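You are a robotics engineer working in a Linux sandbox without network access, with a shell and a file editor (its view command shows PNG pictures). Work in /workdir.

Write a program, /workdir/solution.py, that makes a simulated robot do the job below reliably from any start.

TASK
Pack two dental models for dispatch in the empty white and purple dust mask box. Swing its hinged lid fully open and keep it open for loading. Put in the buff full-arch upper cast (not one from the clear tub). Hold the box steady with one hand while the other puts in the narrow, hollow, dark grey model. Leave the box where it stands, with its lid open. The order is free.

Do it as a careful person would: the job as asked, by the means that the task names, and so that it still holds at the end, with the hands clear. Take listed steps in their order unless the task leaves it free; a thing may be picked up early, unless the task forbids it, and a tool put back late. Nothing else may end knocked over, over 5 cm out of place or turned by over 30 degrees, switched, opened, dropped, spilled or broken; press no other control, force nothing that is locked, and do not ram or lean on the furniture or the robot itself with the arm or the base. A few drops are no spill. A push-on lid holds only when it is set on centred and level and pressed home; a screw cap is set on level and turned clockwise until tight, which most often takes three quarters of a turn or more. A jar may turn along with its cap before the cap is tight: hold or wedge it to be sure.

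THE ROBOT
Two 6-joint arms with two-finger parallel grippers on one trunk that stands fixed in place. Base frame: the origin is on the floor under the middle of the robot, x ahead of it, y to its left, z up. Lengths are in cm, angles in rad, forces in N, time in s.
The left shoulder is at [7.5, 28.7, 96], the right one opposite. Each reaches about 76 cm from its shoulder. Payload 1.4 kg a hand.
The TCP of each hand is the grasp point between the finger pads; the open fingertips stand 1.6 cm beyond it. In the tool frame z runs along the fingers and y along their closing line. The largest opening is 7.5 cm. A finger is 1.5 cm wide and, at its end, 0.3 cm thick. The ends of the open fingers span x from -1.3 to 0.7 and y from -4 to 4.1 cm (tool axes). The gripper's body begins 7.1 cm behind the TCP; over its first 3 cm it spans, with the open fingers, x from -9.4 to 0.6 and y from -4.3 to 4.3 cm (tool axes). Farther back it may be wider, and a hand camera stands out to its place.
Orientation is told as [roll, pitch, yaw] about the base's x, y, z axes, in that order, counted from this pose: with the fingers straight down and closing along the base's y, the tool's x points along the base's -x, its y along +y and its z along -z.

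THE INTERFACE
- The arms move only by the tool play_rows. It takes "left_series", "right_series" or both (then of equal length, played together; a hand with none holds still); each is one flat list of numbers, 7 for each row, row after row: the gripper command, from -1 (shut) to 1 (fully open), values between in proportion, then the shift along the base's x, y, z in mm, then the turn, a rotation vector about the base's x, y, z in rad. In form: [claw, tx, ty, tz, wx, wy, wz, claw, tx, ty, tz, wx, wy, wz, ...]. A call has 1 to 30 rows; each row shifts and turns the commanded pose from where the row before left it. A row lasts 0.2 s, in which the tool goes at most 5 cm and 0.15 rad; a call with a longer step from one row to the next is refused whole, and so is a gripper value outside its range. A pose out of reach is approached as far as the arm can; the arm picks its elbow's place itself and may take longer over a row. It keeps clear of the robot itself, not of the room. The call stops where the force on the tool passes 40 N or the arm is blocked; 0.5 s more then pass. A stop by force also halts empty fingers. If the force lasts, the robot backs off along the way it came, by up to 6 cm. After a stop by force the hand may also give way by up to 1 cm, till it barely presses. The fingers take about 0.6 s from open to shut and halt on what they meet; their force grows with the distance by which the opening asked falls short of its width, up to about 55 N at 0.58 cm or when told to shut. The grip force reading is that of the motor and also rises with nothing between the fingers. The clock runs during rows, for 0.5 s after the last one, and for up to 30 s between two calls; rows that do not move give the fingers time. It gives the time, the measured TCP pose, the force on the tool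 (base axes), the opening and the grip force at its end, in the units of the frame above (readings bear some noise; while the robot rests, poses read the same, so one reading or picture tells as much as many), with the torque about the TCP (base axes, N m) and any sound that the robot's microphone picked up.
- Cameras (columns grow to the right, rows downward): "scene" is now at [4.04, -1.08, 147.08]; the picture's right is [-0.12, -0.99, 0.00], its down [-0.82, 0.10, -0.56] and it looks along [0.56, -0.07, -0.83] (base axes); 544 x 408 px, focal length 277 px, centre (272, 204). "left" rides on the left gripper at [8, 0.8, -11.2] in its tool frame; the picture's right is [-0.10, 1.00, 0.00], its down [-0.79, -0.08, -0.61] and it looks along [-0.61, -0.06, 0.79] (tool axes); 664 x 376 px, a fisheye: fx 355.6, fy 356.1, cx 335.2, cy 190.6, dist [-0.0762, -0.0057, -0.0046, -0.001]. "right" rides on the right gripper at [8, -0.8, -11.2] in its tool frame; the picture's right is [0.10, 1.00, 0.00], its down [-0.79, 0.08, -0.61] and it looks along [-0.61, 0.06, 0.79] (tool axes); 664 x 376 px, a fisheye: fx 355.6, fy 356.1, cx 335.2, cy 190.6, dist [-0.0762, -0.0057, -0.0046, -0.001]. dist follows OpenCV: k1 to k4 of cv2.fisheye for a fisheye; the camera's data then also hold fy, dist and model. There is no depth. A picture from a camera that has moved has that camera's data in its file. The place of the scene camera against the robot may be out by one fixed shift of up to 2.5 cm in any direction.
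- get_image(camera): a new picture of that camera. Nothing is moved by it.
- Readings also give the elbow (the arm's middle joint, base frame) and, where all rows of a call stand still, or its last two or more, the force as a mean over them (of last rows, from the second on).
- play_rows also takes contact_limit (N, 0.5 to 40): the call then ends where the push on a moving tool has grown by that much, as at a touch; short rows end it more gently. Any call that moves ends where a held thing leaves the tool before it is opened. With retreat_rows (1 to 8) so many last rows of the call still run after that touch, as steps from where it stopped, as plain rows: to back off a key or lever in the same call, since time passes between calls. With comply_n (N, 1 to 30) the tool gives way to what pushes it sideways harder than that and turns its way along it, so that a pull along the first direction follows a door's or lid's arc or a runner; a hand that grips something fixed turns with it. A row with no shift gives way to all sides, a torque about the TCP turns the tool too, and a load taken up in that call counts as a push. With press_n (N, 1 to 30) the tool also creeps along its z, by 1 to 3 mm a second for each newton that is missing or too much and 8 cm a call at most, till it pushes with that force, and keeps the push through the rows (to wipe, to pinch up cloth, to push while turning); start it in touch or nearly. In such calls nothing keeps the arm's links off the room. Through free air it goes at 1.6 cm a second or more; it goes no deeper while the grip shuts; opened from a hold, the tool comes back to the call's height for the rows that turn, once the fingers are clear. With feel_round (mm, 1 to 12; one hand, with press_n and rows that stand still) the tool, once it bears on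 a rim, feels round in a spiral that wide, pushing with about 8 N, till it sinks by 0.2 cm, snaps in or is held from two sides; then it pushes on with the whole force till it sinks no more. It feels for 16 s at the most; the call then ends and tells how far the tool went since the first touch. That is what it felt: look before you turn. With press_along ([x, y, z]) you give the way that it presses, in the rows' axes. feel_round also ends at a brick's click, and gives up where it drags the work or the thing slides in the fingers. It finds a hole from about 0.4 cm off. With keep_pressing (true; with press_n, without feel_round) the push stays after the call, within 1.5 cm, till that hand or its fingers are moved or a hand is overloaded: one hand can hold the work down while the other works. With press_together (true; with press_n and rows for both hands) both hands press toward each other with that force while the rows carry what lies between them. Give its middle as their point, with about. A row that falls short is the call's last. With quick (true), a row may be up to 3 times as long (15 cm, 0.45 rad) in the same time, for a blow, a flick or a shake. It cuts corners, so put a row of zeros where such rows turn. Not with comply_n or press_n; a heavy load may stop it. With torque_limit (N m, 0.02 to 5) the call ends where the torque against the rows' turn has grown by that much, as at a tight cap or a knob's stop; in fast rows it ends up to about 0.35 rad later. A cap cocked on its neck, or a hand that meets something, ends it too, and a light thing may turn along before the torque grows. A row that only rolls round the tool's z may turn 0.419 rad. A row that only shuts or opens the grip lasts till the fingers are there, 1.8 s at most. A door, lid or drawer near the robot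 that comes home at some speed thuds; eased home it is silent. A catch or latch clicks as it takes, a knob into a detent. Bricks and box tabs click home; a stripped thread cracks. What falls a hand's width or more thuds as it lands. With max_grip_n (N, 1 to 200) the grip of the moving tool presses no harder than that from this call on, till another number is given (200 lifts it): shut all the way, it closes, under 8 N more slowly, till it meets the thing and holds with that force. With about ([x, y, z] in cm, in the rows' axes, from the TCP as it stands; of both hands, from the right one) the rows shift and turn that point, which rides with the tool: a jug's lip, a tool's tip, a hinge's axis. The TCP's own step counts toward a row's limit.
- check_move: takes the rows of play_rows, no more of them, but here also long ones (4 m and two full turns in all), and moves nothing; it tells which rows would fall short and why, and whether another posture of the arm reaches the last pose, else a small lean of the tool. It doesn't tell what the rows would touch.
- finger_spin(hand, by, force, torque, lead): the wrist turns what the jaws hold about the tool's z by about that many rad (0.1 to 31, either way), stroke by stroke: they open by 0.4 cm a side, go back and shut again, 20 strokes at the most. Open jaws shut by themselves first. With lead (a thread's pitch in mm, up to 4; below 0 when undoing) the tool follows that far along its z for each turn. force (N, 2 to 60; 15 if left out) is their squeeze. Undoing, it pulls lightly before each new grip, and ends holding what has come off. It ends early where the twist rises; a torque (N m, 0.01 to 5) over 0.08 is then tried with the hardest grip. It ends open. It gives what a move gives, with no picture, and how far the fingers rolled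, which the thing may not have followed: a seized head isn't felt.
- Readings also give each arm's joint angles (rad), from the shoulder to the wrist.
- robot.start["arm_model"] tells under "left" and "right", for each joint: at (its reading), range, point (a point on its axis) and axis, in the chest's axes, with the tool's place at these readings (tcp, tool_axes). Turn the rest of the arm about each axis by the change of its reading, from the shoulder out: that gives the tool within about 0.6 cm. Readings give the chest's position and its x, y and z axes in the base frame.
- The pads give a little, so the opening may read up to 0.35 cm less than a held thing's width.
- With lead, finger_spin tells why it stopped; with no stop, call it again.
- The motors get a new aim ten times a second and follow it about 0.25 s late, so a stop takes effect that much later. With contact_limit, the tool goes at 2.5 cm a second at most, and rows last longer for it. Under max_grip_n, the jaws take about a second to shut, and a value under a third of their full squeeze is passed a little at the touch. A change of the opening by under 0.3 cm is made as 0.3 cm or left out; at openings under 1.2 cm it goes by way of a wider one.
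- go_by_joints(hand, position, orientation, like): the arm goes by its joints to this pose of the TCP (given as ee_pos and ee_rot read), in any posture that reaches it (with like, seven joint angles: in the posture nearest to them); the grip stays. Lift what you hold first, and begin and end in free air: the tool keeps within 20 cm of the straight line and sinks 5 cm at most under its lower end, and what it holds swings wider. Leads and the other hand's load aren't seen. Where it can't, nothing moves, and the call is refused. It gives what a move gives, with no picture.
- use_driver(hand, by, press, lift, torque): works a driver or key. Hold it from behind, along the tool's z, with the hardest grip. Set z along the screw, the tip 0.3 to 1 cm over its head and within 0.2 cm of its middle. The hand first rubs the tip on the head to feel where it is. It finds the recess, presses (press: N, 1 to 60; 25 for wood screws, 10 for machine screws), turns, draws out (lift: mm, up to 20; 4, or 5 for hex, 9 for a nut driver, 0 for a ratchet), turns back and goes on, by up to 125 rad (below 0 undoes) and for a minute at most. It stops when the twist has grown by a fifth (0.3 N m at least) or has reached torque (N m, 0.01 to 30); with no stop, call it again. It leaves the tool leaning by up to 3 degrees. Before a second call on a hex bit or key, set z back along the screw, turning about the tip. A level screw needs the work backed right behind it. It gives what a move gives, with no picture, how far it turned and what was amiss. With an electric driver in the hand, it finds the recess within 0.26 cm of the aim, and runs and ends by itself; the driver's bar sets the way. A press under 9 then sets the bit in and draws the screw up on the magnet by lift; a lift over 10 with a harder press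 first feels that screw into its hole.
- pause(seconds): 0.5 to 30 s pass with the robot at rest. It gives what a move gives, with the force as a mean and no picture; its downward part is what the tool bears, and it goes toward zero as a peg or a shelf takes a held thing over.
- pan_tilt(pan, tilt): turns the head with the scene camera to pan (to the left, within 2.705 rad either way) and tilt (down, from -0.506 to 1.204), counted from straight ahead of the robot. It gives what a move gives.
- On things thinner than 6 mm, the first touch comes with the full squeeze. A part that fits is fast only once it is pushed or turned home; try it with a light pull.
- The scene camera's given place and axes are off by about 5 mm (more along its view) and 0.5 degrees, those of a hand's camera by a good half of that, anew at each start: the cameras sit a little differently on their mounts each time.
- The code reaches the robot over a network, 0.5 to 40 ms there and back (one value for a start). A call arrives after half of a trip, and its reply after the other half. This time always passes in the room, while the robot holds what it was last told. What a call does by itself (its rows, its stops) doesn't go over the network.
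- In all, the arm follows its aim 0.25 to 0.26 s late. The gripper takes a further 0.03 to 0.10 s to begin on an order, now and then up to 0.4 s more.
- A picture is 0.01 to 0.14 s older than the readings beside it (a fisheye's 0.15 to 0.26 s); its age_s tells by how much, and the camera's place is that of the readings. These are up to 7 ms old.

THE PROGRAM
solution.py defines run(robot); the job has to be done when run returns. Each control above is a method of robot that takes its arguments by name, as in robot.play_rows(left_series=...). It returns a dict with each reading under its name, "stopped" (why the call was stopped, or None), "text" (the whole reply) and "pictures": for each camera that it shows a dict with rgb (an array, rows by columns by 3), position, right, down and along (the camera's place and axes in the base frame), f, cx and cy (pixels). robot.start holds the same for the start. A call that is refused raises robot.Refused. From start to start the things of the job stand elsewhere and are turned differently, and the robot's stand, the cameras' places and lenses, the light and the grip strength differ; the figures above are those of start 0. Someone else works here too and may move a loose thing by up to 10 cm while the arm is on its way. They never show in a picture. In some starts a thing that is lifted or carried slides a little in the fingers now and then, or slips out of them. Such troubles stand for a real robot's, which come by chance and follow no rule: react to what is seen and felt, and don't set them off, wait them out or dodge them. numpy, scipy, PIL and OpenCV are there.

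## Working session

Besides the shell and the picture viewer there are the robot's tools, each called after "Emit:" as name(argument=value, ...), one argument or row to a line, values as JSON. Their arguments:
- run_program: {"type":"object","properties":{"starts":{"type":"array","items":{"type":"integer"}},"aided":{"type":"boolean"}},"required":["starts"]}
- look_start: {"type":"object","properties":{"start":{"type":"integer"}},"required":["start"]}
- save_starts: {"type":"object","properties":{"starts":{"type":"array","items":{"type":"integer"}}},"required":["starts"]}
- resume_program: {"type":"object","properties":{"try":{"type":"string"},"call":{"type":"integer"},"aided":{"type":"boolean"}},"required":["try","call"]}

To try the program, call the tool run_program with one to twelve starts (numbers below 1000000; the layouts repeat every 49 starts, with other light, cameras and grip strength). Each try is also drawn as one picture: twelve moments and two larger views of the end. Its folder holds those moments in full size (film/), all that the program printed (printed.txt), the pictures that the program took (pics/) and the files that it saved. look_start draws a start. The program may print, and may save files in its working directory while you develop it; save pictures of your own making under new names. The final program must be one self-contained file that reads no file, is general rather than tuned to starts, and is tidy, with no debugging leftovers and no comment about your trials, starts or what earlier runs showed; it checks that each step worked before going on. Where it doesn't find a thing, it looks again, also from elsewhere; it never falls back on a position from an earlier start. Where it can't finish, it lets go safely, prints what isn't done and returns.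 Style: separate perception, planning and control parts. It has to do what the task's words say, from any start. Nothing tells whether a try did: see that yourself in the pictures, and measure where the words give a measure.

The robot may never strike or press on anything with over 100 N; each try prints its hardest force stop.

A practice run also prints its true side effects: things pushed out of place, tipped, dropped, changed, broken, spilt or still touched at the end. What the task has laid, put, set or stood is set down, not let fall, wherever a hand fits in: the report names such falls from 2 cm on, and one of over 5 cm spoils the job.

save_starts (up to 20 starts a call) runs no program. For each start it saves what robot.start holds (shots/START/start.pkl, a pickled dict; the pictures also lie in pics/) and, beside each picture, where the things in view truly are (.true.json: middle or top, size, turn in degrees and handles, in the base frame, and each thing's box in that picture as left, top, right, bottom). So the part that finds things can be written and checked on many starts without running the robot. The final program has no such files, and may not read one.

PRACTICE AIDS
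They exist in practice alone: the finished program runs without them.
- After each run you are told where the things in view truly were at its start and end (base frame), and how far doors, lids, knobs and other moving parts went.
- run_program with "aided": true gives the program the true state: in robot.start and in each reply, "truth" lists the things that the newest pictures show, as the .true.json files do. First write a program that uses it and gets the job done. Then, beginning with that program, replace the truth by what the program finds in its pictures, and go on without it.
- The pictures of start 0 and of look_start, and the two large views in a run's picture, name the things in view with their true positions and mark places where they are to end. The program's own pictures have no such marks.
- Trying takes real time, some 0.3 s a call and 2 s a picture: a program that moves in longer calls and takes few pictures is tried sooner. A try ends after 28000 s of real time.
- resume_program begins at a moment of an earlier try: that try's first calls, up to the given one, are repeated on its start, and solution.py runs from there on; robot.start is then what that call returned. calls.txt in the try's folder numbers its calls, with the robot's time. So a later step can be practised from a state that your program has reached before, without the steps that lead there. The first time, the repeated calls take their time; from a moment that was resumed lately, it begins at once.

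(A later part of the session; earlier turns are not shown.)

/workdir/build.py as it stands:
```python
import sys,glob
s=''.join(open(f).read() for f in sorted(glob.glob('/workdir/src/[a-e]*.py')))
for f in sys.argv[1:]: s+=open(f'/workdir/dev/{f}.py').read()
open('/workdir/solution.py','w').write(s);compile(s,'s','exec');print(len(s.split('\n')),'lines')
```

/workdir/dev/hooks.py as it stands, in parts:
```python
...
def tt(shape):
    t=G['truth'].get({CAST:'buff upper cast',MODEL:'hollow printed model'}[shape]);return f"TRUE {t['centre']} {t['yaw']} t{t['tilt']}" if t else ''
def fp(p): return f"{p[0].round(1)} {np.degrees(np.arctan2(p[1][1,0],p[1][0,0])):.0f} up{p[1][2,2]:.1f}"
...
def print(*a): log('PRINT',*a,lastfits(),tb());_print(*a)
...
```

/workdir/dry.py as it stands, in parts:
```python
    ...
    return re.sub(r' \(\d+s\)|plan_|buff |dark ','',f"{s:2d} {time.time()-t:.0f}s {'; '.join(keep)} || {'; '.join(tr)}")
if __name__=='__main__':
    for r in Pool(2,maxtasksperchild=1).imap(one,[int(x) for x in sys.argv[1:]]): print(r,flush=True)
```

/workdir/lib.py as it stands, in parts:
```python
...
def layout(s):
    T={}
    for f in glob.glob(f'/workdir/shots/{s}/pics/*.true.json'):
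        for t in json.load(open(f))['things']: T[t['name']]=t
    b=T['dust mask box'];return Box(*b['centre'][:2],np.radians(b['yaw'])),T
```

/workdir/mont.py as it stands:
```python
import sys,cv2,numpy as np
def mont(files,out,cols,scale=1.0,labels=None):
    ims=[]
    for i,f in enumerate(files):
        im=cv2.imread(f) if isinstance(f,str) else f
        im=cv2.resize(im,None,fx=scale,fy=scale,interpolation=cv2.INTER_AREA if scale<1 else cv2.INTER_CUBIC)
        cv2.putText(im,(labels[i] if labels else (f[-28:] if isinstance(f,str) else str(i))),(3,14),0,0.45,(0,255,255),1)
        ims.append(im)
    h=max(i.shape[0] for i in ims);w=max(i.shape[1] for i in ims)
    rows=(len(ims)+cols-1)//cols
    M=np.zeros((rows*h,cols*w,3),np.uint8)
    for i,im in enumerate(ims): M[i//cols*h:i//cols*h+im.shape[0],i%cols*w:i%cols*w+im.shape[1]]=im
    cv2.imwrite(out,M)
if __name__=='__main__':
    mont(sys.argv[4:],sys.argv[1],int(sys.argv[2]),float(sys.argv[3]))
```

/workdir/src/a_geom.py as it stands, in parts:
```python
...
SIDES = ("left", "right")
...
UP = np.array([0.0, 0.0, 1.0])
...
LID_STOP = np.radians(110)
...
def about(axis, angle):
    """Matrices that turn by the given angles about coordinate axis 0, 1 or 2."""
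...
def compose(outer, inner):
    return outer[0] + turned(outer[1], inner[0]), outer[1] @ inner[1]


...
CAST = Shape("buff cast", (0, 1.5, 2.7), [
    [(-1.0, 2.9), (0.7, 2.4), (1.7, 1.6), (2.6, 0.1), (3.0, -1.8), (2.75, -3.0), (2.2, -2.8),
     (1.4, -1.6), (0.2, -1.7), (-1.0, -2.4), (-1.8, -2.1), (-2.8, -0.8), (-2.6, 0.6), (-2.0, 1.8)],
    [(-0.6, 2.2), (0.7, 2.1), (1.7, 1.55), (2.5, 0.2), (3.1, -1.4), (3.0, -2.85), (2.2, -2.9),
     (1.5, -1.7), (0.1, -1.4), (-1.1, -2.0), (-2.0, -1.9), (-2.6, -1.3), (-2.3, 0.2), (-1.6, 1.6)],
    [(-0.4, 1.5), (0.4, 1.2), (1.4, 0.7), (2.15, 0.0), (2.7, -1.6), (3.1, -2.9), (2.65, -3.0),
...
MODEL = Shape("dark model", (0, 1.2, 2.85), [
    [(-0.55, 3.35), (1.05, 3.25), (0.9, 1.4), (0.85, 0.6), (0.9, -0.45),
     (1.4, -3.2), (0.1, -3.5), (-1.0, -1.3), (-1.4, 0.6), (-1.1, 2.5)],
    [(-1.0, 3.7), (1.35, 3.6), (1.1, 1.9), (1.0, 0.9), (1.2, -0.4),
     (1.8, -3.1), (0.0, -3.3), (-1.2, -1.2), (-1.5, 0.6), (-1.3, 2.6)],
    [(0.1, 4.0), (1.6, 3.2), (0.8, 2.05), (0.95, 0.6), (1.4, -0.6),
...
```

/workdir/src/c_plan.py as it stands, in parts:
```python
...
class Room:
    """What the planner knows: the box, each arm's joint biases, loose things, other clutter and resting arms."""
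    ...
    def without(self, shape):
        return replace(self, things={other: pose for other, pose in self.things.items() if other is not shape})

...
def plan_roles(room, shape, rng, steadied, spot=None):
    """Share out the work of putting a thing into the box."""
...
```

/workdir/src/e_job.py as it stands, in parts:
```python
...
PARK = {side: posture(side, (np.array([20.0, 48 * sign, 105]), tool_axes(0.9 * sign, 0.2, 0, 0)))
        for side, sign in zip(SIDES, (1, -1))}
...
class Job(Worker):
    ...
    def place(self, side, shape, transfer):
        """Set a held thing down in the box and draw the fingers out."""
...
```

```bash
cd /workdir && cat > t_roles.py <<'EOF'
from lib import *
from multiprocessing import Pool
def room_of(s,lid=LID_STOP):
    b,T=layout(s);P=lambda n:(np.array([*T[n]['centre'][:2],75.3]),about(2,np.radians(T[n]['yaw'])))
    return Room(replace(b,lid=lid),dict.fromkeys(SIDES,np.zeros(6)),{CAST:P('buff upper cast'),MODEL:P('hollow printed model')},None,{h:(PARK[h],0.0) for h in SIDES})
def d(r):
    t=r.transfer;p=compose(t.place.pose,t.held)
    return f"{r.side[0]} {t.cost:4.1f} f{t.fall:.1f} x{p[0][0]:+.0f} u{p[1][2,2]:+.1f} "+(f"{'pinch' if r.hold.gap else 'PRESS'} {r.hold.cost:.1f}" if r.hold else '')
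def one(s):
    rng=np.random.default_rng(s);t=time.time();room=room_of(s)
    later=plan_roles(room.without(CAST),MODEL,rng,True)
    spot=np.copysign(5.0,-compose(later.transfer.place.pose,later.transfer.held)[0][0])
    c=plan_roles(room,CAST,rng,False,spot);p=compose(room.box.pose,compose(c.transfer.place.pose,c.transfer.held))
    room=replace(room,things={**room.things,CAST:(p[0]-UP*c.transfer.fall,p[1])})
    m=plan_roles(room,MODEL,rng,True)
    return f"{s:2d} first: {d(later)} | cast {d(c)}| model {d(m)} {time.time()-t:.0f}s"
if __name__=='__main__':
    for r in Pool(2).imap(one,[int(s) for s in sys.argv[1:]]): print(r,flush=True)
EOF
export OMP_NUM_THREADS=1 OPENBLAS_NUM_THREADS=1; python build.py hooks; nohup python t_roles.py $(seq 0 39) > v/roles.txt 2>&1 &
sleep 560; cat /workdir/v/roles.txt
```

```text
2295 lines
 0 first: l  7.8 f3.8 x-3 u+0.1 pinch 0.1 | cast r  3.8 f3.3 x+3 u+0.6 | model l  7.2 f3.8 x-3 u+0.1 pinch 0.0 44s
 1 first: l  0.5 f0.9 x-3 u+1.0 pinch 0.0 | cast r  0.8 f1.1 x+1 u+0.9 | model l  0.6 f1.2 x-4 u+0.9 pinch 0.1 18s
 2 first: l  1.1 f1.7 x-5 u+0.9 pinch 1.8 | cast l  3.1 f2.6 x+1 u+0.9 | model l  1.2 f1.7 x-5 u+0.9 pinch 1.8 51s
 3 first: l  3.9 f3.5 x-6 u-0.2 pinch 0.0 | cast l  1.4 f1.5 x+1 u+1.0 | model l  3.7 f3.3 x-6 u-0.2 pinch 0.2 52s
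 4 first: l  1.2 f2.0 x-5 u+0.8 pinch 0.0 | cast l  0.8 f1.2 x+2 u+1.0 | model l  1.1 f1.6 x-4 u+0.9 pinch 0.0 21s
 5 first: l  2.3 f2.6 x+0 u+0.3 PRESS 5.0 | cast r  2.0 f2.2 x-2 u+0.9 | model l  3.0 f2.9 x+3 u+0.3 PRESS 5.0 77s
 6 first: l  2.2 f2.3 x+2 u+0.7 pinch 0.0 | cast r  3.6 f3.6 x-4 u+0.8 | model l  2.4 f2.5 x+3 u+0.3 pinch 0.2 31s
 7 first: l  2.2 f1.2 x-3 u+0.9 pinch 0.1 | cast r  0.5 f1.1 x+3 u+1.0 | model l  1.9 f0.8 x-4 u+1.0 pinch 0.0 27s
 8 first: l  1.2 f2.0 x+5 u+0.8 pinch 0.1 | cast r  1.9 f2.3 x-4 u+0.7 | model l  1.4 f1.7 x+5 u+1.0 pinch 0.1 28s
 9 first: l  0.4 f1.1 x-3 u+0.9 pinch 0.0 | cast r  0.6 f1.2 x+3 u+1.0 | model l  0.4 f1.2 x-4 u+0.9 pinch 0.0 19s
10 first: l  2.8 f2.9 x+6 u-0.0 PRESS 5.0 | cast l 15.6 f2.9 x+5 u+0.8 | model l  4.1 f3.7 x+3 u+0.3 PRESS 5.0 32s
11 first: l  3.2 f3.1 x+6 u+0.5 PRESS 5.0 | cast r 10.3 f3.7 x-6 u+0.4 | model l  3.4 f3.2 x+4 u+0.2 PRESS 5.0 31s
12 first: r  3.6 f2.8 x+3 u+0.7 PRESS 6.5 | cast r  2.9 f3.0 x-3 u+1.0 | model r  3.9 f2.9 x+3 u+0.8 PRESS 6.4 82s
13 first: l  2.4 f2.4 x-5 u+0.5 pinch 0.0 | cast r  1.3 f1.8 x+1 u+0.6 | model l  1.5 f2.3 x-5 u+0.6 pinch 0.0 40s
14 first: l  0.8 f1.6 x-1 u+0.7 pinch 0.1 | cast r  2.0 f2.3 x+4 u+0.0 | model l  1.1 f2.0 x-4 u+0.8 pinch 0.3 22s
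15 first: l  0.4 f1.1 x+3 u+1.0 pinch 2.6 | cast l  2.2 f2.5 x-3 u+0.8 | model l  0.4 f1.2 x+3 u+0.9 pinch 2.6 32s
16 first: l  0.3 f1.2 x-4 u+0.9 pinch 0.0 | cast r  0.9 f1.9 x+5 u+0.2 | model l  0.6 f1.4 x-5 u+0.9 pinch 0.0 19s
17 first: l  4.7 f3.6 x-1 u+0.6 PRESS 5.0 | cast r  2.7 f2.7 x+2 u+0.9 | model l  5.0 f3.0 x-3 u+0.7 PRESS 5.0 82s
18 first: l  0.4 f1.1 x-3 u+0.9 pinch 0.0 | cast l  1.1 f1.6 x+4 u+0.9 | model l  0.4 f1.2 x-3 u+0.9 pinch 0.0 21s
19 first: l  1.1 f1.8 x+4 u+0.8 PRESS 5.9 | cast l  5.4 f3.7 x+2 u+1.0 | model l  1.5 f2.2 x+5 u+0.8 PRESS 5.8 41s
20 first: l  0.6 f1.5 x-5 u+0.9 pinch 0.0 | cast r  0.4 f1.2 x+4 u+1.0 | model l  0.3 f1.1 x-4 u+0.9 pinch 0.0 19s
21 first: l  1.0 f1.8 x-2 u+0.6 pinch 0.0 | cast r  1.6 f1.8 x+3 u+0.8 | model l  0.8 f1.6 x-3 u+0.8 pinch 0.0 25s
22 first: l  1.9 f2.3 x-4 u+0.3 PRESS 5.6 | cast l  2.2 f2.1 x+1 u+1.0 | model l  2.0 f2.5 x-4 u+0.1 PRESS 5.6 64s
23 first: l  0.5 f1.2 x-1 u+0.9 pinch 0.1 | cast r  0.5 f1.2 x+3 u+1.0 | model l  0.5 f1.3 x-2 u+0.9 pinch 0.1 19s
24 first: l  6.4 f3.8 x+4 u+0.3 pinch 0.4 | cast r  5.5 f3.7 x-3 u+0.9 | model l  6.4 f3.8 x+4 u+0.4 pinch 0.4 31s
25 first: l  0.4 f1.2 x-3 u+0.9 pinch 0.0 | cast r  0.4 f1.1 x+4 u+1.0 | model l  0.7 f1.6 x-4 u+0.9 pinch 0.0 19s
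26 first: l  1.7 f1.6 x-4 u+1.0 PRESS 5.0 | cast r  1.7 f2.3 x+3 u+0.9 | model l  2.6 f2.4 x-5 u+0.6 pinch 0.2 65s
27 first: l  1.0 f1.2 x-3 u+1.0 pinch 0.0 | cast l  0.6 f1.2 x+3 u+1.0 | model r  1.6 f2.3 x-2 u+0.5 pinch 0.0 40s
28 first: l  0.6 f1.4 x-4 u+0.9 pinch 0.0 | cast r  1.3 f1.7 x+1 u+0.3 | model l  0.7 f1.5 x-5 u+0.9 pinch 0.1 18s
29 first: l  0.3 f1.1 x-4 u+0.9 pinch 0.0 | cast r  0.7 f1.7 x+4 u+0.8 | model l  0.3 f1.1 x-4 u+0.9 pinch 0.0 18s
```

```bash
cd /workdir && sleep 150; tail -10 v/roles.txt; export OMP_NUM_THREADS=1 OPENBLAS_NUM_THREADS=1; python dry.py 10 11
```

```text
30 first: l  0.4 f0.9 x-3 u+1.0 pinch 0.1 | cast l  0.5 f1.2 x+5 u+1.0 | model l  0.5 f0.5 x-3 u+1.0 pinch 0.1 22s
31 first: l  0.7 f1.6 x-4 u+0.9 pinch 0.0 | cast r  1.3 f1.9 x+1 u+0.2 | model l  0.4 f1.1 x-5 u+1.0 pinch 0.1 19s
32 first: l  0.6 f1.4 x+4 u+0.9 pinch 0.0 | cast r  1.5 f2.2 x-4 u+0.9 | model l  0.5 f1.4 x+4 u+0.9 pinch 0.1 19s
33 first: l  0.9 f1.8 x-5 u+0.8 pinch 1.4 | cast r  4.1 f3.2 x+4 u+0.7 | model l  0.9 f1.8 x-5 u+0.8 pinch 1.4 32s
34 first: l  1.3 f2.3 x-4 u+0.5 PRESS 5.2 | cast r  2.3 f2.5 x+2 u+0.3 | model l  1.4 f2.3 x-4 u+0.5 PRESS 5.2 52s
35 first: l  0.4 f1.1 x-3 u+1.0 pinch 0.0 | cast r  0.5 f1.2 x+3 u+1.0 | model l  0.6 f1.4 x-3 u+0.9 pinch 0.1 19s
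36 first: r  0.6 f1.4 x-2 u+0.9 pinch 3.1 | cast r  4.7 f3.7 x+1 u+1.0 | model r  1.2 f2.2 x-4 u+0.7 pinch 3.0 38s
37 first: l  0.4 f1.2 x+3 u+0.9 pinch 0.0 | cast r  2.3 f2.8 x-3 u+0.7 | model l  0.5 f1.2 x+4 u+1.0 pinch 0.1 23s
38 first: l  2.7 f2.1 x-3 u+0.9 PRESS 5.1 | cast r  2.4 f2.4 x+1 u+0.4 | model l  1.8 f1.5 x-4 u+0.9 PRESS 5.1 63s
39 first: l  0.7 f1.5 x-4 u+0.9 pinch 0.1 | cast r  0.4 f1.1 x+4 u+1.0 | model l  0.7 f1.3 x-3 u+0.9 pinch 0.1 22s
10 57s roles model l 8.5 press 5.0; roles cast r 16.0 ; roles model l 8.4 press 5.0 || r cast 15.66 fall 3.1 x-4.7; l model 3.39 fall 2.7 x3.7
11 84s roles model l 8.0 press 5.0; roles cast l 11.8 ; roles model l 8.6 press 5.0 || l cast 11.54 fall 4.3 x4.5; l model 3.58 fall 3.3 x0.9
```

Emit:
run_program(
  starts=[10,11,19,24,17,2],
  aided=true,
)

```text
start 10: the program ran to its end; ended at 475 s after 183 calls; force stops 0; side effects: none; picture: runs/019_start10/film.png
truly, at the start (base frame, cm): dust mask box lid middle [68.9, 1.1, 80.9], turned to -0.0 degrees (shut 0.0, open 110.0); buff upper cast middle [49.3, -6.6, 75.4], turned -1.0 degrees; dust mask box middle [68.9, 1.1, 77.4], turned 93.0 degrees; hollow printed model middle [48.8, 11.3, 75.4], turned 138.0 degrees
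truly, at the end (base frame, cm): dust mask box lid middle [60.8, 0.5, 85.1], turned to 110.0 degrees (shut 0.0, open 110.0); buff upper cast middle [67.1, 2.5, 75.8], turned 31.0 degrees; dust mask box middle [67.0, 1.1, 77.4], turned 96.0 degrees; handpiece middle [48.4, 59.8, 75.3], turned 53.0 degrees; collet ring middle [48.8, 59.4, 75.3], turned to 0.0 degrees (shut 0.0, open 60.0)
truly, parts that move: dust mask box lid turns from 0 (shut) to 110 (open) degrees: -0 at the start, -0 to 110 on the way, 110 at the end; collet ring turns from 0 (shut) to 60 (open) degrees: 0 at the start, 0 to 0 on the way, 0 at the end
Not done: put in the dark model

start 11: the program ran to its end; ended at 790 s after 287 calls; force stops 0; side effects: none; picture: runs/019_start11/film.png
truly, at the start (base frame, cm): dust mask box lid middle [67.0, 8.6, 80.9], turned to -0.0 degrees (shut 0.0, open 110.0); buff upper cast middle [46.1, -14.1, 75.4], turned 113.0 degrees; dust mask box middle [67.0, 8.6, 77.4], turned 81.0 degrees; hollow printed model middle [48.7, 22.6, 75.4], turned 172.0 degrees; small base former middle [54.2, 33.8, 75.6], turned -90.0 degrees
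truly, at the end (base frame, cm): dust mask box lid middle [58.3, 9.8, 85.1], turned to 110.0 degrees (shut 0.0, open 110.0); dust mask box middle [64.6, 9.7, 77.4], turned 89.0 degrees; handpiece middle [48.4, 59.8, 75.3], turned 53.0 degrees; collet ring middle [48.8, 59.4, 75.3], turned to 0.0 degrees (shut 0.0, open 60.0)
truly, parts that move: dust mask box lid turns from 0 (shut) to 110 (open) degrees: -0 at the start, -0 to 110 on the way, 110 at the end; collet ring turns from 0 (shut) to 60 (open) degrees: 0 at the start, 0 to 0 on the way, 0 at the end
Setback: something is in the way of the right hand
Setback: something is in the way of the left hand
Not done: put in the buff cast
Not done: put in the dark model

start 19: the program ran to its end; ended at 851 s after 287 calls; force stops 0; side effects: none; picture: runs/019_start19/film.png
truly, at the start (base frame, cm): dust mask box lid middle [64.0, -4.4, 80.9], turned to -0.0 degrees (shut 0.0, open 110.0); buff upper cast middle [47.3, -26.5, 75.4], turned -153.0 degrees; dust mask box middle [64.0, -4.4, 77.4], turned 121.0 degrees; hollow printed model middle [52.2, 11.8, 75.4], turned -169.0 degrees; small base former middle [54.2, 28.7, 75.6], turned -90.0 degrees
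truly, at the end (base frame, cm): dust mask box lid middle [58.0, -9.0, 85.1], turned to 110.0 degrees (shut 0.0, open 110.0); buff upper cast middle [64.9, -5.4, 75.8], turned 149.0 degrees; dust mask box middle [63.1, -5.4, 77.4], turned 125.0 degrees; hollow printed model middle [59.6, -2.8, 75.8], turned -171.0 degrees; handpiece middle [48.4, 54.8, 75.3], turned 53.0 degrees; collet ring middle [48.8, 54.4, 75.3], turned to 0.0 degrees (shut 0.0, open 60.0)
truly, parts that move: dust mask box lid turns from 0 (shut) to 110 (open) degrees: -0 at the start, -0 to 110 on the way, 110 at the end; collet ring turns from 0 (shut) to 60 (open) degrees: 0 at the start, 0 to 0 on the way, 0 at the end
Setback: the fingers did not shut well on the buff cast
Setback: something is in the way of the left hand
Setback: something is in the way of the right hand
Not done: put in the buff cast

start 24: the program ran to its end; ended at 591 s after 209 calls; force stops 0; side effects: none; picture: runs/019_start24/film.png
truly, at the start (base frame, cm): dust mask box lid middle [65.4, 2.3, 80.9], turned to -0.0 degrees (shut 0.0, open 110.0); buff upper cast middle [53.3, -30.1, 75.4], turned 29.0 degrees; dust mask box middle [65.4, 2.3, 77.4], turned 66.0 degrees; hollow printed model middle [55.5, 18.1, 75.4], turned -172.0 degrees
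truly, at the end (base frame, cm): dust mask box lid middle [59.9, 5.4, 85.1], turned to 110.0 degrees (shut 0.0, open 110.0); buff upper cast middle [63.3, 0.0, 75.8], turned 146.0 degrees; dust mask box middle [65.3, 2.4, 77.4], turned 60.0 degrees; hollow printed model middle [67.1, 5.4, 75.8], turned -125.0 degrees; handpiece middle [53.4, 54.8, 75.3], turned 53.0 degrees
truly, parts that move: dust mask box lid turns from 0 (shut) to 110 (open) degrees: -0 at the start, -0 to 110 on the way, 110 at the end; collet ring turns from 0 (shut) to 60 (open) degrees: 0 at the start, 0 to 0 on the way, 0 at the end
Setback: something is in the way of the left hand

start 17: the program ran to its end; ended at 1139 s after 351 calls; force stops 0; side effects: upper cast on the floor; picture: runs/019_start17/film.png
truly, at the start (base frame, cm): dust mask box lid middle [61.5, 0.2, 80.9], turned to -0.0 degrees (shut 0.0, open 110.0); buff upper cast middle [45.1, -9.2, 75.4], turned 40.0 degrees; dust mask box middle [61.5, 0.2, 77.4], turned 39.0 degrees; hollow printed model middle [41.4, 13.5, 75.4], turned 75.0 degrees; small base former middle [54.2, 28.7, 75.6], turned -90.0 degrees; white cast scrap middle [59.2, 35.6, 76.7], turned -66.0 degrees
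truly, at the end (base frame, cm): dust mask box lid middle [58.1, 5.7, 85.1], turned to 110.0 degrees (shut 0.0, open 110.0); dust mask box middle [62.0, 0.8, 77.4], turned 38.0 degrees; hollow printed model middle [56.1, 19.4, 75.4], turned 36.0 degrees; handpiece middle [48.4, 54.8, 75.3], turned 53.0 degrees; collet ring middle [48.8, 54.4, 75.3], turned to 0.0 degrees (shut 0.0, open 60.0)
truly, parts that move: dust mask box lid turns from 0 (shut) to 110 (open) degrees: -0 at the start, -0 to 110 on the way, 110 at the end; collet ring turns from 0 (shut) to 60 (open) degrees: 0 at the start, 0 to 0 on the way, 0 at the end
Setback: stopped in row 19 (right hand): the held thing left the tool; the commanded pose is now the measured one
Setback: stopped in row 7 (right hand): the held thing left the tool; the commanded pose is now the measured one
Setback: stopped in row 6 (right hand): the held thing left the tool; the commanded pose is now the measured one
Setback: stopped in row 6 (left hand): the held thing left the tool; the commanded pose is now the measured one
Setback: stopped in row 6 (left hand): the held thing left the tool; the commanded pose is now the measured one
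Setback: something is in the way of the right hand
Setback: something is in the way of the right hand
Setback: something is in the way of the right hand
Setback: something is in the way of the right hand
Setback: something is in the way of the right hand
Setback: something is in the way of the right hand
Not done: put in the dark model

start 2: the program ran to its end; ended at 494 s after 163 calls; force stops 0; side effects: none; picture: runs/019_start2/film.png
truly, at the start (base frame, cm): dust mask box lid middle [69.5, 4.8, 80.9], turned to -0.0 degrees (shut 0.0, open 110.0); buff upper cast middle [49.8, -21.4, 75.4], turned -114.0 degrees; dust mask box middle [69.5, 4.8, 77.4], turned -49.0 degrees; hollow printed model middle [54.4, 6.0, 75.4], turned -166.0 degrees; handpiece middle [53.4, 59.8, 75.3], turned 53.0 degrees; collet ring middle [53.8, 59.4, 75.3], turned to 0.0 degrees (shut 0.0, open 60.0); small base former middle [59.2, 33.7, 75.6], turned -90.0 degrees
truly, at the end (base frame, cm): dust mask box lid middle [74.8, 9.0, 85.1], turned to 110.0 degrees (shut 0.0, open 110.0); buff upper cast middle [70.8, 3.5, 75.8], turned -88.0 degrees; dust mask box middle [70.0, 5.0, 77.4], turned -51.0 degrees; hollow printed model middle [68.3, 9.6, 75.7], turned 78.0 degrees
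truly, parts that move: dust mask box lid turns from 0 (shut) to 110 (open) degrees: -0 at the start, -0 to 110 on the way, 110 at the end; collet ring turns from 0 (shut) to 60 (open) degrees: 0 at the start, 0 to 0 on the way, 0 at the end
Setback: the cameras do not agree on the box
Setback: the cameras do not agree on the box
Setback: stopped in row 1 (left hand): the held thing left the tool; the commanded pose is now the measured one
```

```bash
cd /workdir && ls && wc -l src/*.py dev/*.py && cat lg.sh && ls runs | tail -20
```

```text
build.py
carve.py
crop.py
dev
dry.py
fits.pkl
fr.py
grid.py
hulls.pkl
kin0.py
lg.sh
lib.py
loft.py
loft_c.pkl
loft_m.pkl
mont.py
mounts.pkl
offs.pkl
pics
pu.py
runs
shots
snapm.py
solution.py
src
src_bak1
src_bak2
start0
t_b2.py
t_b3.py
t_fing.py
t_fit.py
t_h2.py
t_in.py
t_j.py
t_j2.py
t_j3.py
t_lid.py
t_lid2.py
t_m.py
t_mount.py
t_off.py
t_off2.py
t_off3.py
t_off4.py
t_p2.py
t_p3.py
t_plan.py
t_re.py
t_roles.py
t_self.py
t_snap.py
t_th.py
t_top.py
t_x.py
tab.py
tex0.py
v
   368 src/a_geom.py
   452 src/b_see.py
   202 src/b_things.py
   588 src/c_plan.py
   125 src/d_control.py
   438 src/e_job.py
   105 dev/base.py
   121 dev/hooks.py
     1 dev/split.py
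     1 dev/verb.py
    20 dev/x1.py
    15 dev/x2.py
    15 dev/x3.py
    28 dev/x4.py
    21 dev/x5.py
    22 dev/x6.py
    15 dev/x_joint.py
    18 dev/x_self.py
  2555 total
#!/bin/bash
# lg.sh run [pattern-to-drop]
sed -E 's/ \([0-9]+s\)$//; s/TRUE /T/g; s/  +/ /g; s/\[ /[/g; s/sight_/s_/; s/plan_/p_/; s/\.0([], ])/\1/g' runs/$1/log.txt | grep -Ev "${2:- follow |lift|p_transfer|p_holds}" | cut -c1-${3:-210}
013_start3
014_start1
014_start22
014_start3
015_start22
016_start0
016_start2
016_start22
016_start8
017_start0
018_start0
018_start2
018_start22
018_start8
019_start10
019_start11
019_start17
019_start19
019_start2
019_start24
```

```bash
cd /workdir && cat src/e_job.py
```

```text
# =====================================================================================
# The job
# =====================================================================================

PARK = {side: posture(side, (np.array([20.0, 48 * sign, 105]), tool_axes(0.9 * sign, 0.2, 0, 0)))
        for side, sign in zip(SIDES, (1, -1))}
HEAD_AIMS = ((0.0, 0.85), (0.3, 0.75), (-0.3, 0.95))
HEAD_PLAY = np.diag([1.3] * 3 + [0.006] * 3) ** 2
GRIP_FORCE = {CAST: 30, MODEL: 22}
WIDE_ENOUGH_FOR_A_FINGER = 0.35
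EMPTY_GAP = 0.7
GREATEST_FALL = 4.5
MOST_STEPS = 16


class Worker:
    """What is known of the bench, and the ways to move over it and to look at it."""

    def __init__(self, robot):
        self.body = Body(robot)
        self.rng = np.random.default_rng(0)
        self.box, self.clutter, self.things = None, None, {}
        self.handled, self.packed, self.lost = set(), set(), set()
        self.calibrated, self.head_offset = False, NO_OFFSET
        self.open_enough = LID_STOP - np.radians(1.5)
        self.gaps = dict.fromkeys(SIDES, FULL_GAP)
        self.loads = dict.fromkeys(SIDES)

    def room(self):
        return Room(self.box, {side: bias.local for side, bias in self.body.biases.items()}, dict(self.things),
                    self.clutter, {side: (self.body.joints(side), self.gaps[side]) for side in SIDES})

    # ------------------------------------------------------------ moving

    def travel(self, side, goal):
        """Take an arm to a posture by a clear way."""
        start = self.body.joints(side)
        if np.abs(goal - start).max() > 0.04:
            way, cost = plan_path(self.room(), side, start, goal, self.gaps[side], self.rng, self.loads[side])
            if cost > 15:
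                raise Setback(f"no clear way for the {side} arm")
            self.body.follow({side: way})

    def glide(self, goals, pace=1.0, free=True):
        """Take hands straight to poses."""
        ways = {}
        for side, goal in goals.items():
            here = self.body.pose(side)
            shares = np.linspace(0, 1, 5)[:, None]
            ways[side] = posture(side, (here[0] + shares * (goal[0] - here[0]),
                                        rotation(shares * turn_between(here[1], goal[1])) @ here[1]))
            ways[side][0] = self.body.joints(side)
        self.body.follow(ways, pace, free)

    def held_back(self, side, move, step):
        return (tip_of(self.body.pose(side)) - tip_of(move.at(step))) @ move.out

    def descend(self, side, move, steps, near=1.4):
        """Come in along a move by stages, each of which makes up for the error of the one before.

        The hand may be held up within near cm of the move's end.
        """
        for step in steps:
            self.glide({side: move.at(step)})
            if step < steps[0] and self.held_back(side, move, step) > 0.9:
                if self.held_back(side, move, 0.0) > near:
                    raise Setback(f"something is in the way of the {side} hand")
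                break

    def bear_on(self, moves, firmness):
        """Creep in along moves until the hands are held back by so many cm in all; give the step they were sent to."""
        for step in np.arange(0.3, -1.9, -0.3):
            self.body.follow({side: [posture(side, move.at(step + 0.3)), posture(side, move.at(step))]
                              for side, move in moves.items()}, free=False)
            if sum(self.held_back(side, move, step) for side, move in moves.items()) > firmness:
                break
        return step

    def open_to(self, gaps):
        gaps = {side: gap for side, gap in gaps.items() if gap != self.gaps[side]}
        if gaps:
            self.body.set_gap(gaps)
            self.gaps.update(gaps)

    def park(self):
        if self.box is None:
            self.body.follow({side: [self.body.joints(side), PARK[side]] for side in SIDES})
        for side in sorted(SIDES, key=lambda side: -self.body.pose(side)[0][2]) if self.box else ():
            self.travel(side, PARK[side])
        for bias in self.body.biases.values():
            bias.local = bias.overall

    def go_look(self, side, target, distance, toward=None):
        pose, _ = plan_look(self.room(), side, target, distance, self.gaps[side], self.rng, toward, self.loads[side])
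        self.travel(side, posture(side, pose))

    # ------------------------------------------------------------ looking

    def look(self, side):
        """A new view of a hand's camera, and the hand's offset in it."""
        view = self.body.view(side)
        return view, self.body.biases[side].offset(view)

    def map_bench(self, view):
        """Find the models that are still to be packed, and the clutter, in a picture of the head camera."""
        top = Top(view, self.head_offset, self.box, (22, -62), (98, 66), 0.2)
        for shape in (CAST, MODEL):
            find = None if shape in self.packed else top.best_find(shape, self.box, shape in self.handled)
            if find:
                self.things[shape] = find.pose
        self.clutter = top.clutter(self.box, self.things)

    def spot_box(self, lids):
        """Search the whole bench for the box with the head camera, turning the head if need be."""
        for aim in HEAD_AIMS:
            self.body.turn_head(*aim)
            view = self.body.view("scene")
            sighting = search_box(view, self.head_offset, lids)
            if sighting:
                return view, sighting.box
        raise Setback("the box is not to be seen")

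    def calibrate(self):
        """Find the shut box, and measure by it how the arms and the head truly lie against their readings."""
        view, box = self.spot_box([0.0])
        self.box = replace(box, lid=0.0)
        self.map_bench(view)
        views = {}
        for side in SIDES:
            self.go_look(side, self.box.middle, 28)
            views[side] = self.body.view(side)
        sightings = align_hands(views, {side: self.body.biases[side].expect(views[side]) for side in SIDES}, self.box)
        self.park()
        view = self.body.view("scene")
        box = replace(sightings["left"].box, lid=0.0)
        overview = BoxFitter(view).fit(box, (0.01, 0.03, 0.002), NO_OFFSET, HEAD_PLAY)
        if min(sighting.share for sighting in (overview, *sightings.values())) < 0.65:
            raise Setback("the cameras do not agree on the box")
        self.box, self.head_offset, self.calibrated = box, overview.offset, True
        for side, sighting in sightings.items():
            self.body.biases[side].take_in(views[side], sighting)
        self.map_bench(view)

    def survey(self):
        """Measure the box, its lid and what lies on the bench anew with the head camera."""
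        view = self.body.view("scene")
        sighting = track_box(view, self.head_offset, self.box)
        if not sighting:
            view, box = self.spot_box([0.0, 0.6, LID_STOP])
            sighting = track_box(view, self.head_offset, box)
        if not sighting:
            raise Setback("the box was lost from sight")
        self.move_box(sighting.box)
        self.map_bench(view)

    def move_box(self, box):
        """Take note of the box's new pose; what is packed goes with it."""
        change = compose(box.pose, inverse(self.box.pose))
        self.things.update({shape: compose(change, self.things[shape]) for shape in self.packed})
        self.box = replace(box, lid=LID_STOP if box.lid > self.open_enough else max(box.lid, 0.0))

    def fit_bias(self, side, view, spread=(0.01, 0.001, 0.04)):
        """Refit an arm's bias to the box in its hand's picture. Gives the sighting if the picture bears it out."""
        bias = self.body.biases[side]
        sighting = BoxFitter(view).fit(self.box, spread, *bias.expect(view), 3)
        if sighting.share < 0.62 or sighting.support < 40:
            return None
        bias.take_in(view, sighting)
        return sighting

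    def sight_box(self, side, nudged=False):
        """Measure a hand against the box, which may have been nudged; where its camera can't tell, ask the head."""
        sighting = self.fit_bias(side, self.body.view(side), (0.5, 0.06, 0.04) if nudged else (0.01, 0.001, 0.04))
        if not sighting:
            sighting = BoxFitter(self.body.view("scene")).fit(self.box, (0.5, 0.05, 0.04), self.head_offset)
            if sighting.share < 0.55 or sighting.support < 25:
                raise Setback("the box is not where it was")
        self.move_box(replace(sighting.box, lid=LID_STOP) if self.box.lid == LID_STOP else sighting.box)

    def sight_thing(self, side, shape, middle, least_fit=0.68):
        """Whether a hand's camera sees a thing on the bench round a place."""
        top = Top(*self.look(side), self.box, middle[:2] - 20, middle[:2] + 20, 0.12)
        finds = [find for find in top.finds(shape, shape in self.handled)
                 if find.fit > least_fit and find.in_sight > 0.55 and np.linalg.norm(find.pose[0] - middle) < 15]
        if finds:
            self.things[shape] = finds[0].pose
        return bool(finds)

    def sight_closely(self, side, shape):
        """Whether a hand that is about to take a thing sees it where it should be."""
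        find = Sheet.facing(*self.look(side), self.box, self.things[shape][0]).refind(shape, self.things[shape])
        if not find or find.fit < 0.68 or find.in_sight < 0.5:
            return False
        self.things[shape] = find.pose
        return True

    def sight_in_box(self, side, shape):
        """Whether a hand's camera sees a thing lie in the box."""
        view, middle = self.body.view(side), self.box.middle[:2]
        self.fit_bias(side, view)
        finds = Top(view, self.body.biases[side].offset(view), self.box, middle - 18, middle + 18, 0.12, True).finds(shape, True)
        if not finds or finds[0].fit < 0.4:
            return False
        if shape not in self.things or (finds[0].fit > 0.8 and finds[0].in_sight > 0.5):
            self.things[shape] = finds[0].pose
        self.packed.add(shape)
        return True

    def look_into_box(self, side, shape):
        self.go_look(side, self.box.middle - 2 * UP, 24)
        return self.sight_in_box(side, shape)

    def search(self, shape):
        """Look for a lost thing: in the box, with the head turned, then all round the box with the hands."""
        for side in SIDES:
            if self.look_into_box(side, shape):
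                return
            self.park()
        for aim in HEAD_AIMS[::-1]:
            self.body.turn_head(*aim)
            self.map_bench(self.body.view("scene"))
        for side, sign in zip(SIDES, (1, -1)):
            for step in ((5, 14), (-14, 5), (-8, 25)):
                if shape in self.things:
                    return
                middle = self.box.middle + [step[0], sign * step[1], Shape.MIDDLE - RIM / 2]
                self.go_look(side, middle, 28)
                self.sight_thing(side, shape, middle, 0.75)
            self.park()
        self.lost.add(shape)


class Job(Worker):
    """The steps of the job, each tried again after a setback."""

    def __init__(self, robot):
        super().__init__(robot)
        self.exits, self.sources = dict.fromkeys(SIDES), dict.fromkeys(SIDES)
        self.squeeze = 1.2

    # ------------------------------------------------------------ the lid

    def crack_lid(self):
        """Lift the lid a little way between the shut fingers of both hands."""
        crack = plan_crack(self.room(), self.rng)

        def moves(angle, away=0.0):
            return {side: Move(shifted(contact.following(angle), away * contact.away), -contact.press).on(self.box.pose)
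                    for side, contact in crack.contacts.items()}

        def poses(step, angle, away=0.0):
            return {side: move.at(step) for side, move in moves(angle, away).items()}

        self.open_to(dict.fromkeys(SIDES, 0.0))
        for side in SIDES:
            self.travel(side, posture(side, poses(1.4, self.box.lid, 1.2)[side]))
            self.sight_box(side)
        self.exits = {side: self.box.pose[1] @ (contact.away - contact.press) for side, contact in crack.contacts.items()}
        for step, away in ((1.4, 0.4), (1.1, 0.1), (0.6, 0.0)):
            self.glide(poses(step, self.box.lid, away))
        step = self.bear_on(moves(self.box.lid), self.squeeze)
        self.squeeze = min(self.squeeze + 0.4, 2.4)
        lift = [poses(step, angle) for angle in np.linspace(self.box.lid, crack.angle, 7)]
        self.body.follow({side: [posture(side, stage[side]) for stage in lift] for side in SIDES}, 0.5, free=False)
        self.body.follow({side: [posture(side, lift[-1][side]), posture(side, pose)]
                          for side, pose in poses(1.2, crack.angle, 0.8).items()}, 0.7)
        self.exits = dict.fromkeys(SIDES)
        self.box = replace(self.box, lid=crack.angle)

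    def swing_lid(self):
        """Push the lid from below toward its stop. One that a full stroke moves no further stands at its stop."""
        stroke, before = plan_stroke(self.room(), self.rng), self.box.lid
        side = stroke.side

        def joints(pose):
            return posture(side, compose(self.box.pose, pose))

        self.open_to({side: 0.0})
        self.go_look(side, self.box.middle + 3 * UP, 26, self.box.pose[1] @ stroke.entry[1])
        self.sight_box(side)
        self.travel(side, joints(stroke.entry))
        way = [joints(pose) for pose in stroke.poses]
        for part in (way[:1], way[1:-2], way[-2:], [joints(stroke.leave)]):
            self.body.follow({side: [self.body.joints(side), *part]}, 0.8)
        self.box = replace(self.box, lid=min(stroke.angle, LID_STOP))
        if stroke.angle > LID_STOP and before > LID_STOP - np.radians(12):
            self.open_enough = before - np.radians(2)

    # ------------------------------------------------------------ the models

    def grasp(self, roles, shape, spot):
        """Shut the fingers on a thing where it lies, and give the plan by which it was taken."""
        side, transfer, expected = roles.side, roles.transfer, self.things[shape][0]
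        for _ in range(2):
            self.open_to({side: FULL_GAP})
            self.go_look(side, expected, 22)
            if not self.sight_thing(side, shape, expected):
                del self.things[shape]
                raise Setback(f"the {shape.name} is not to be seen where it was")
            if np.linalg.norm(self.things[shape][0] - expected) > 4.5:
                raise Setback(f"the {shape.name} has been moved")
            transfer = plan_transfer(self.room().holding(OTHER[side], roles.hold), side, shape, self.rng, spot, transfer)
            self.open_to({side: shape.gap})
            self.travel(side, posture(side, transfer.pick.on(self.things[shape]).at(4.8)))
            if self.sight_closely(side, shape):
                break
        self.handled.add(shape)
        move = self.sources[side] = transfer.pick.on(self.things[shape])
        self.exits[side] = 4.5 * move.out
        self.descend(side, move, (3.8, 2.7, 1.4, 0.5, 0.0))
        self.body.set_gap({side: 0.0}, GRIP_FORCE[shape], 3)
        if abs(self.body.gap(side) - transfer.width) > 1.2:
            raise Setback(f"the fingers did not shut well on the {shape.name}")
        return transfer

    def lift(self, side, shape, transfer):
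        self.gaps[side], self.loads[side] = release_gap(transfer.width), carried(transfer.held, shape.skin)
        self.exits[side] = 4.5 * UP
        del self.things[shape]
        self.leave(side)
        self.check_grip(side, shape)

    def check_grip(self, side, shape):
        if self.body.gap(side) < EMPTY_GAP:
            raise Setback(f"the {shape.name} is not in the fingers")

    def place(self, side, shape, transfer):
        """Set a held thing down in the box and draw the fingers out."""
        self.travel(side, posture(side, transfer.place.on(self.box.pose).at(8.0)))
        self.check_grip(side, shape)
        self.sight_box(side, nudged=shape is MODEL)
        move = transfer.place.on(self.box.pose)
        self.exits[side] = 8.0 * move.out
        self.descend(side, move, (7.0, 5.8, 4.2, 2.6, 1.1, 0.0), np.clip(GREATEST_FALL - transfer.fall, 1.0, 2.6))
        self.check_grip(side, shape)
        self.loads[side] = None
        self.leave(side)
        position, axes = compose(move.pose, transfer.held)
        self.things[shape] = position - UP * transfer.fall, axes

    def put_back(self, side):
        """Set a held thing down where it was taken from."""
        move = self.sources[side]
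        self.travel(side, posture(side, shifted(move.pose, 4.5 * UP)))
        for height in (2.0, 0.2):
            self.glide({side: shifted(move.pose, height * UP)})
        self.loads[side], self.exits[side] = None, 4.5 * move.out
        self.leave(side)

    def steady(self, side, hold):
        """Pinch a wall of the box, or press on its rim."""
        self.open_to({side: hold.gap})
        self.travel(side, posture(side, hold.move.on(self.box.pose).at(4.5)))
        self.sight_box(side)
        move = hold.move.on(self.box.pose)
        self.exits[side] = 4.0 * move.out
        if hold.gap:
            self.descend(side, move, (3.6, 2.5, 1.1, 0.0))
            self.body.set_gap({side: 0.0}, 6, 3)
            self.glide({side: shifted(move.pose, -0.5 * UP)}, free=False)
        else:
            self.descend(side, move, (3.0, 1.6, 0.6))
            self.bear_on({side: move}, 0.6)

    def leave(self, side):
        """Draw a hand back from what it touches, letting go unless it carries a thing."""
        step, self.exits[side] = self.exits[side], None
        if step is not None:
            if self.loads[side] is None:
                self.body.set_gap({side: self.gaps[side]})
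            self.glide({side: shifted(self.body.pose(side), step)})

    def pack(self, shape):
        """Put a thing into the box and see that it lies there. The cast leaves the model its end of the box."""
        spot = None
        if shape is CAST and MODEL in self.things:
            later = plan_roles(self.room().without(CAST), MODEL, self.rng, True).transfer
            spot = np.copysign(5.0, -compose(later.place.pose, later.held)[0][0])
        roles = plan_roles(self.room(), shape, self.rng, shape is MODEL, spot)
        side = roles.side
        transfer = self.grasp(roles, shape, spot)
        if roles.hold:
            self.steady(OTHER[side], roles.hold)
        self.lift(side, shape, transfer)
        self.place(side, shape, transfer)
        self.sight_in_box(side, shape)
        self.leave(OTHER[side])
        if not self.look_into_box(side, shape) and shape not in self.packed:
            del self.things[shape]

    # ------------------------------------------------------------ the whole

    def undone(self):
        lid = [] if self.box and self.box.lid == LID_STOP else ["open the lid"]
        return lid + [f"put in the {shape.name}" for shape in (CAST, MODEL) if shape not in self.packed]

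    def next_step(self):
        """The step that is due, or None."""
        if self.box.lid < LID_STOP:
            return self.crack_lid if self.box.lid < WIDE_ENOUGH_FOR_A_FINGER else self.swing_lid
        for shape in (CAST, MODEL):
            if shape in self.things and shape not in self.packed:
                return partial(self.pack, shape)
            if shape not in self.packed | self.lost:
                return partial(self.search, shape)
        return None

    def stand_back(self):
        """Set down what is still held, let go of the box and take both arms out of the picture."""
        for side in sorted(SIDES, key=lambda side: self.loads[side] is None):
            if self.loads[side] is not None and self.body.gap(side) < EMPTY_GAP:
                self.loads[side], self.gaps[side] = None, 0.0
            self.leave(side)
            if self.loads[side] is not None:
                self.put_back(side)
        self.park()

    def run(self):
        for steps_left in range(MOST_STEPS, -1, -1):
            try:
                self.stand_back()
                if self.calibrated:
                    self.survey()
                else:
                    self.calibrate()
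                step = self.next_step()
                if not (step and steps_left):
                    break
                step()
            except (Setback, self.body.robot.Refused) as setback:
                print("Setback:", setback)
        for part in self.undone():
            print("Not done:", part)


def run(robot):
    Job(robot).run()
```

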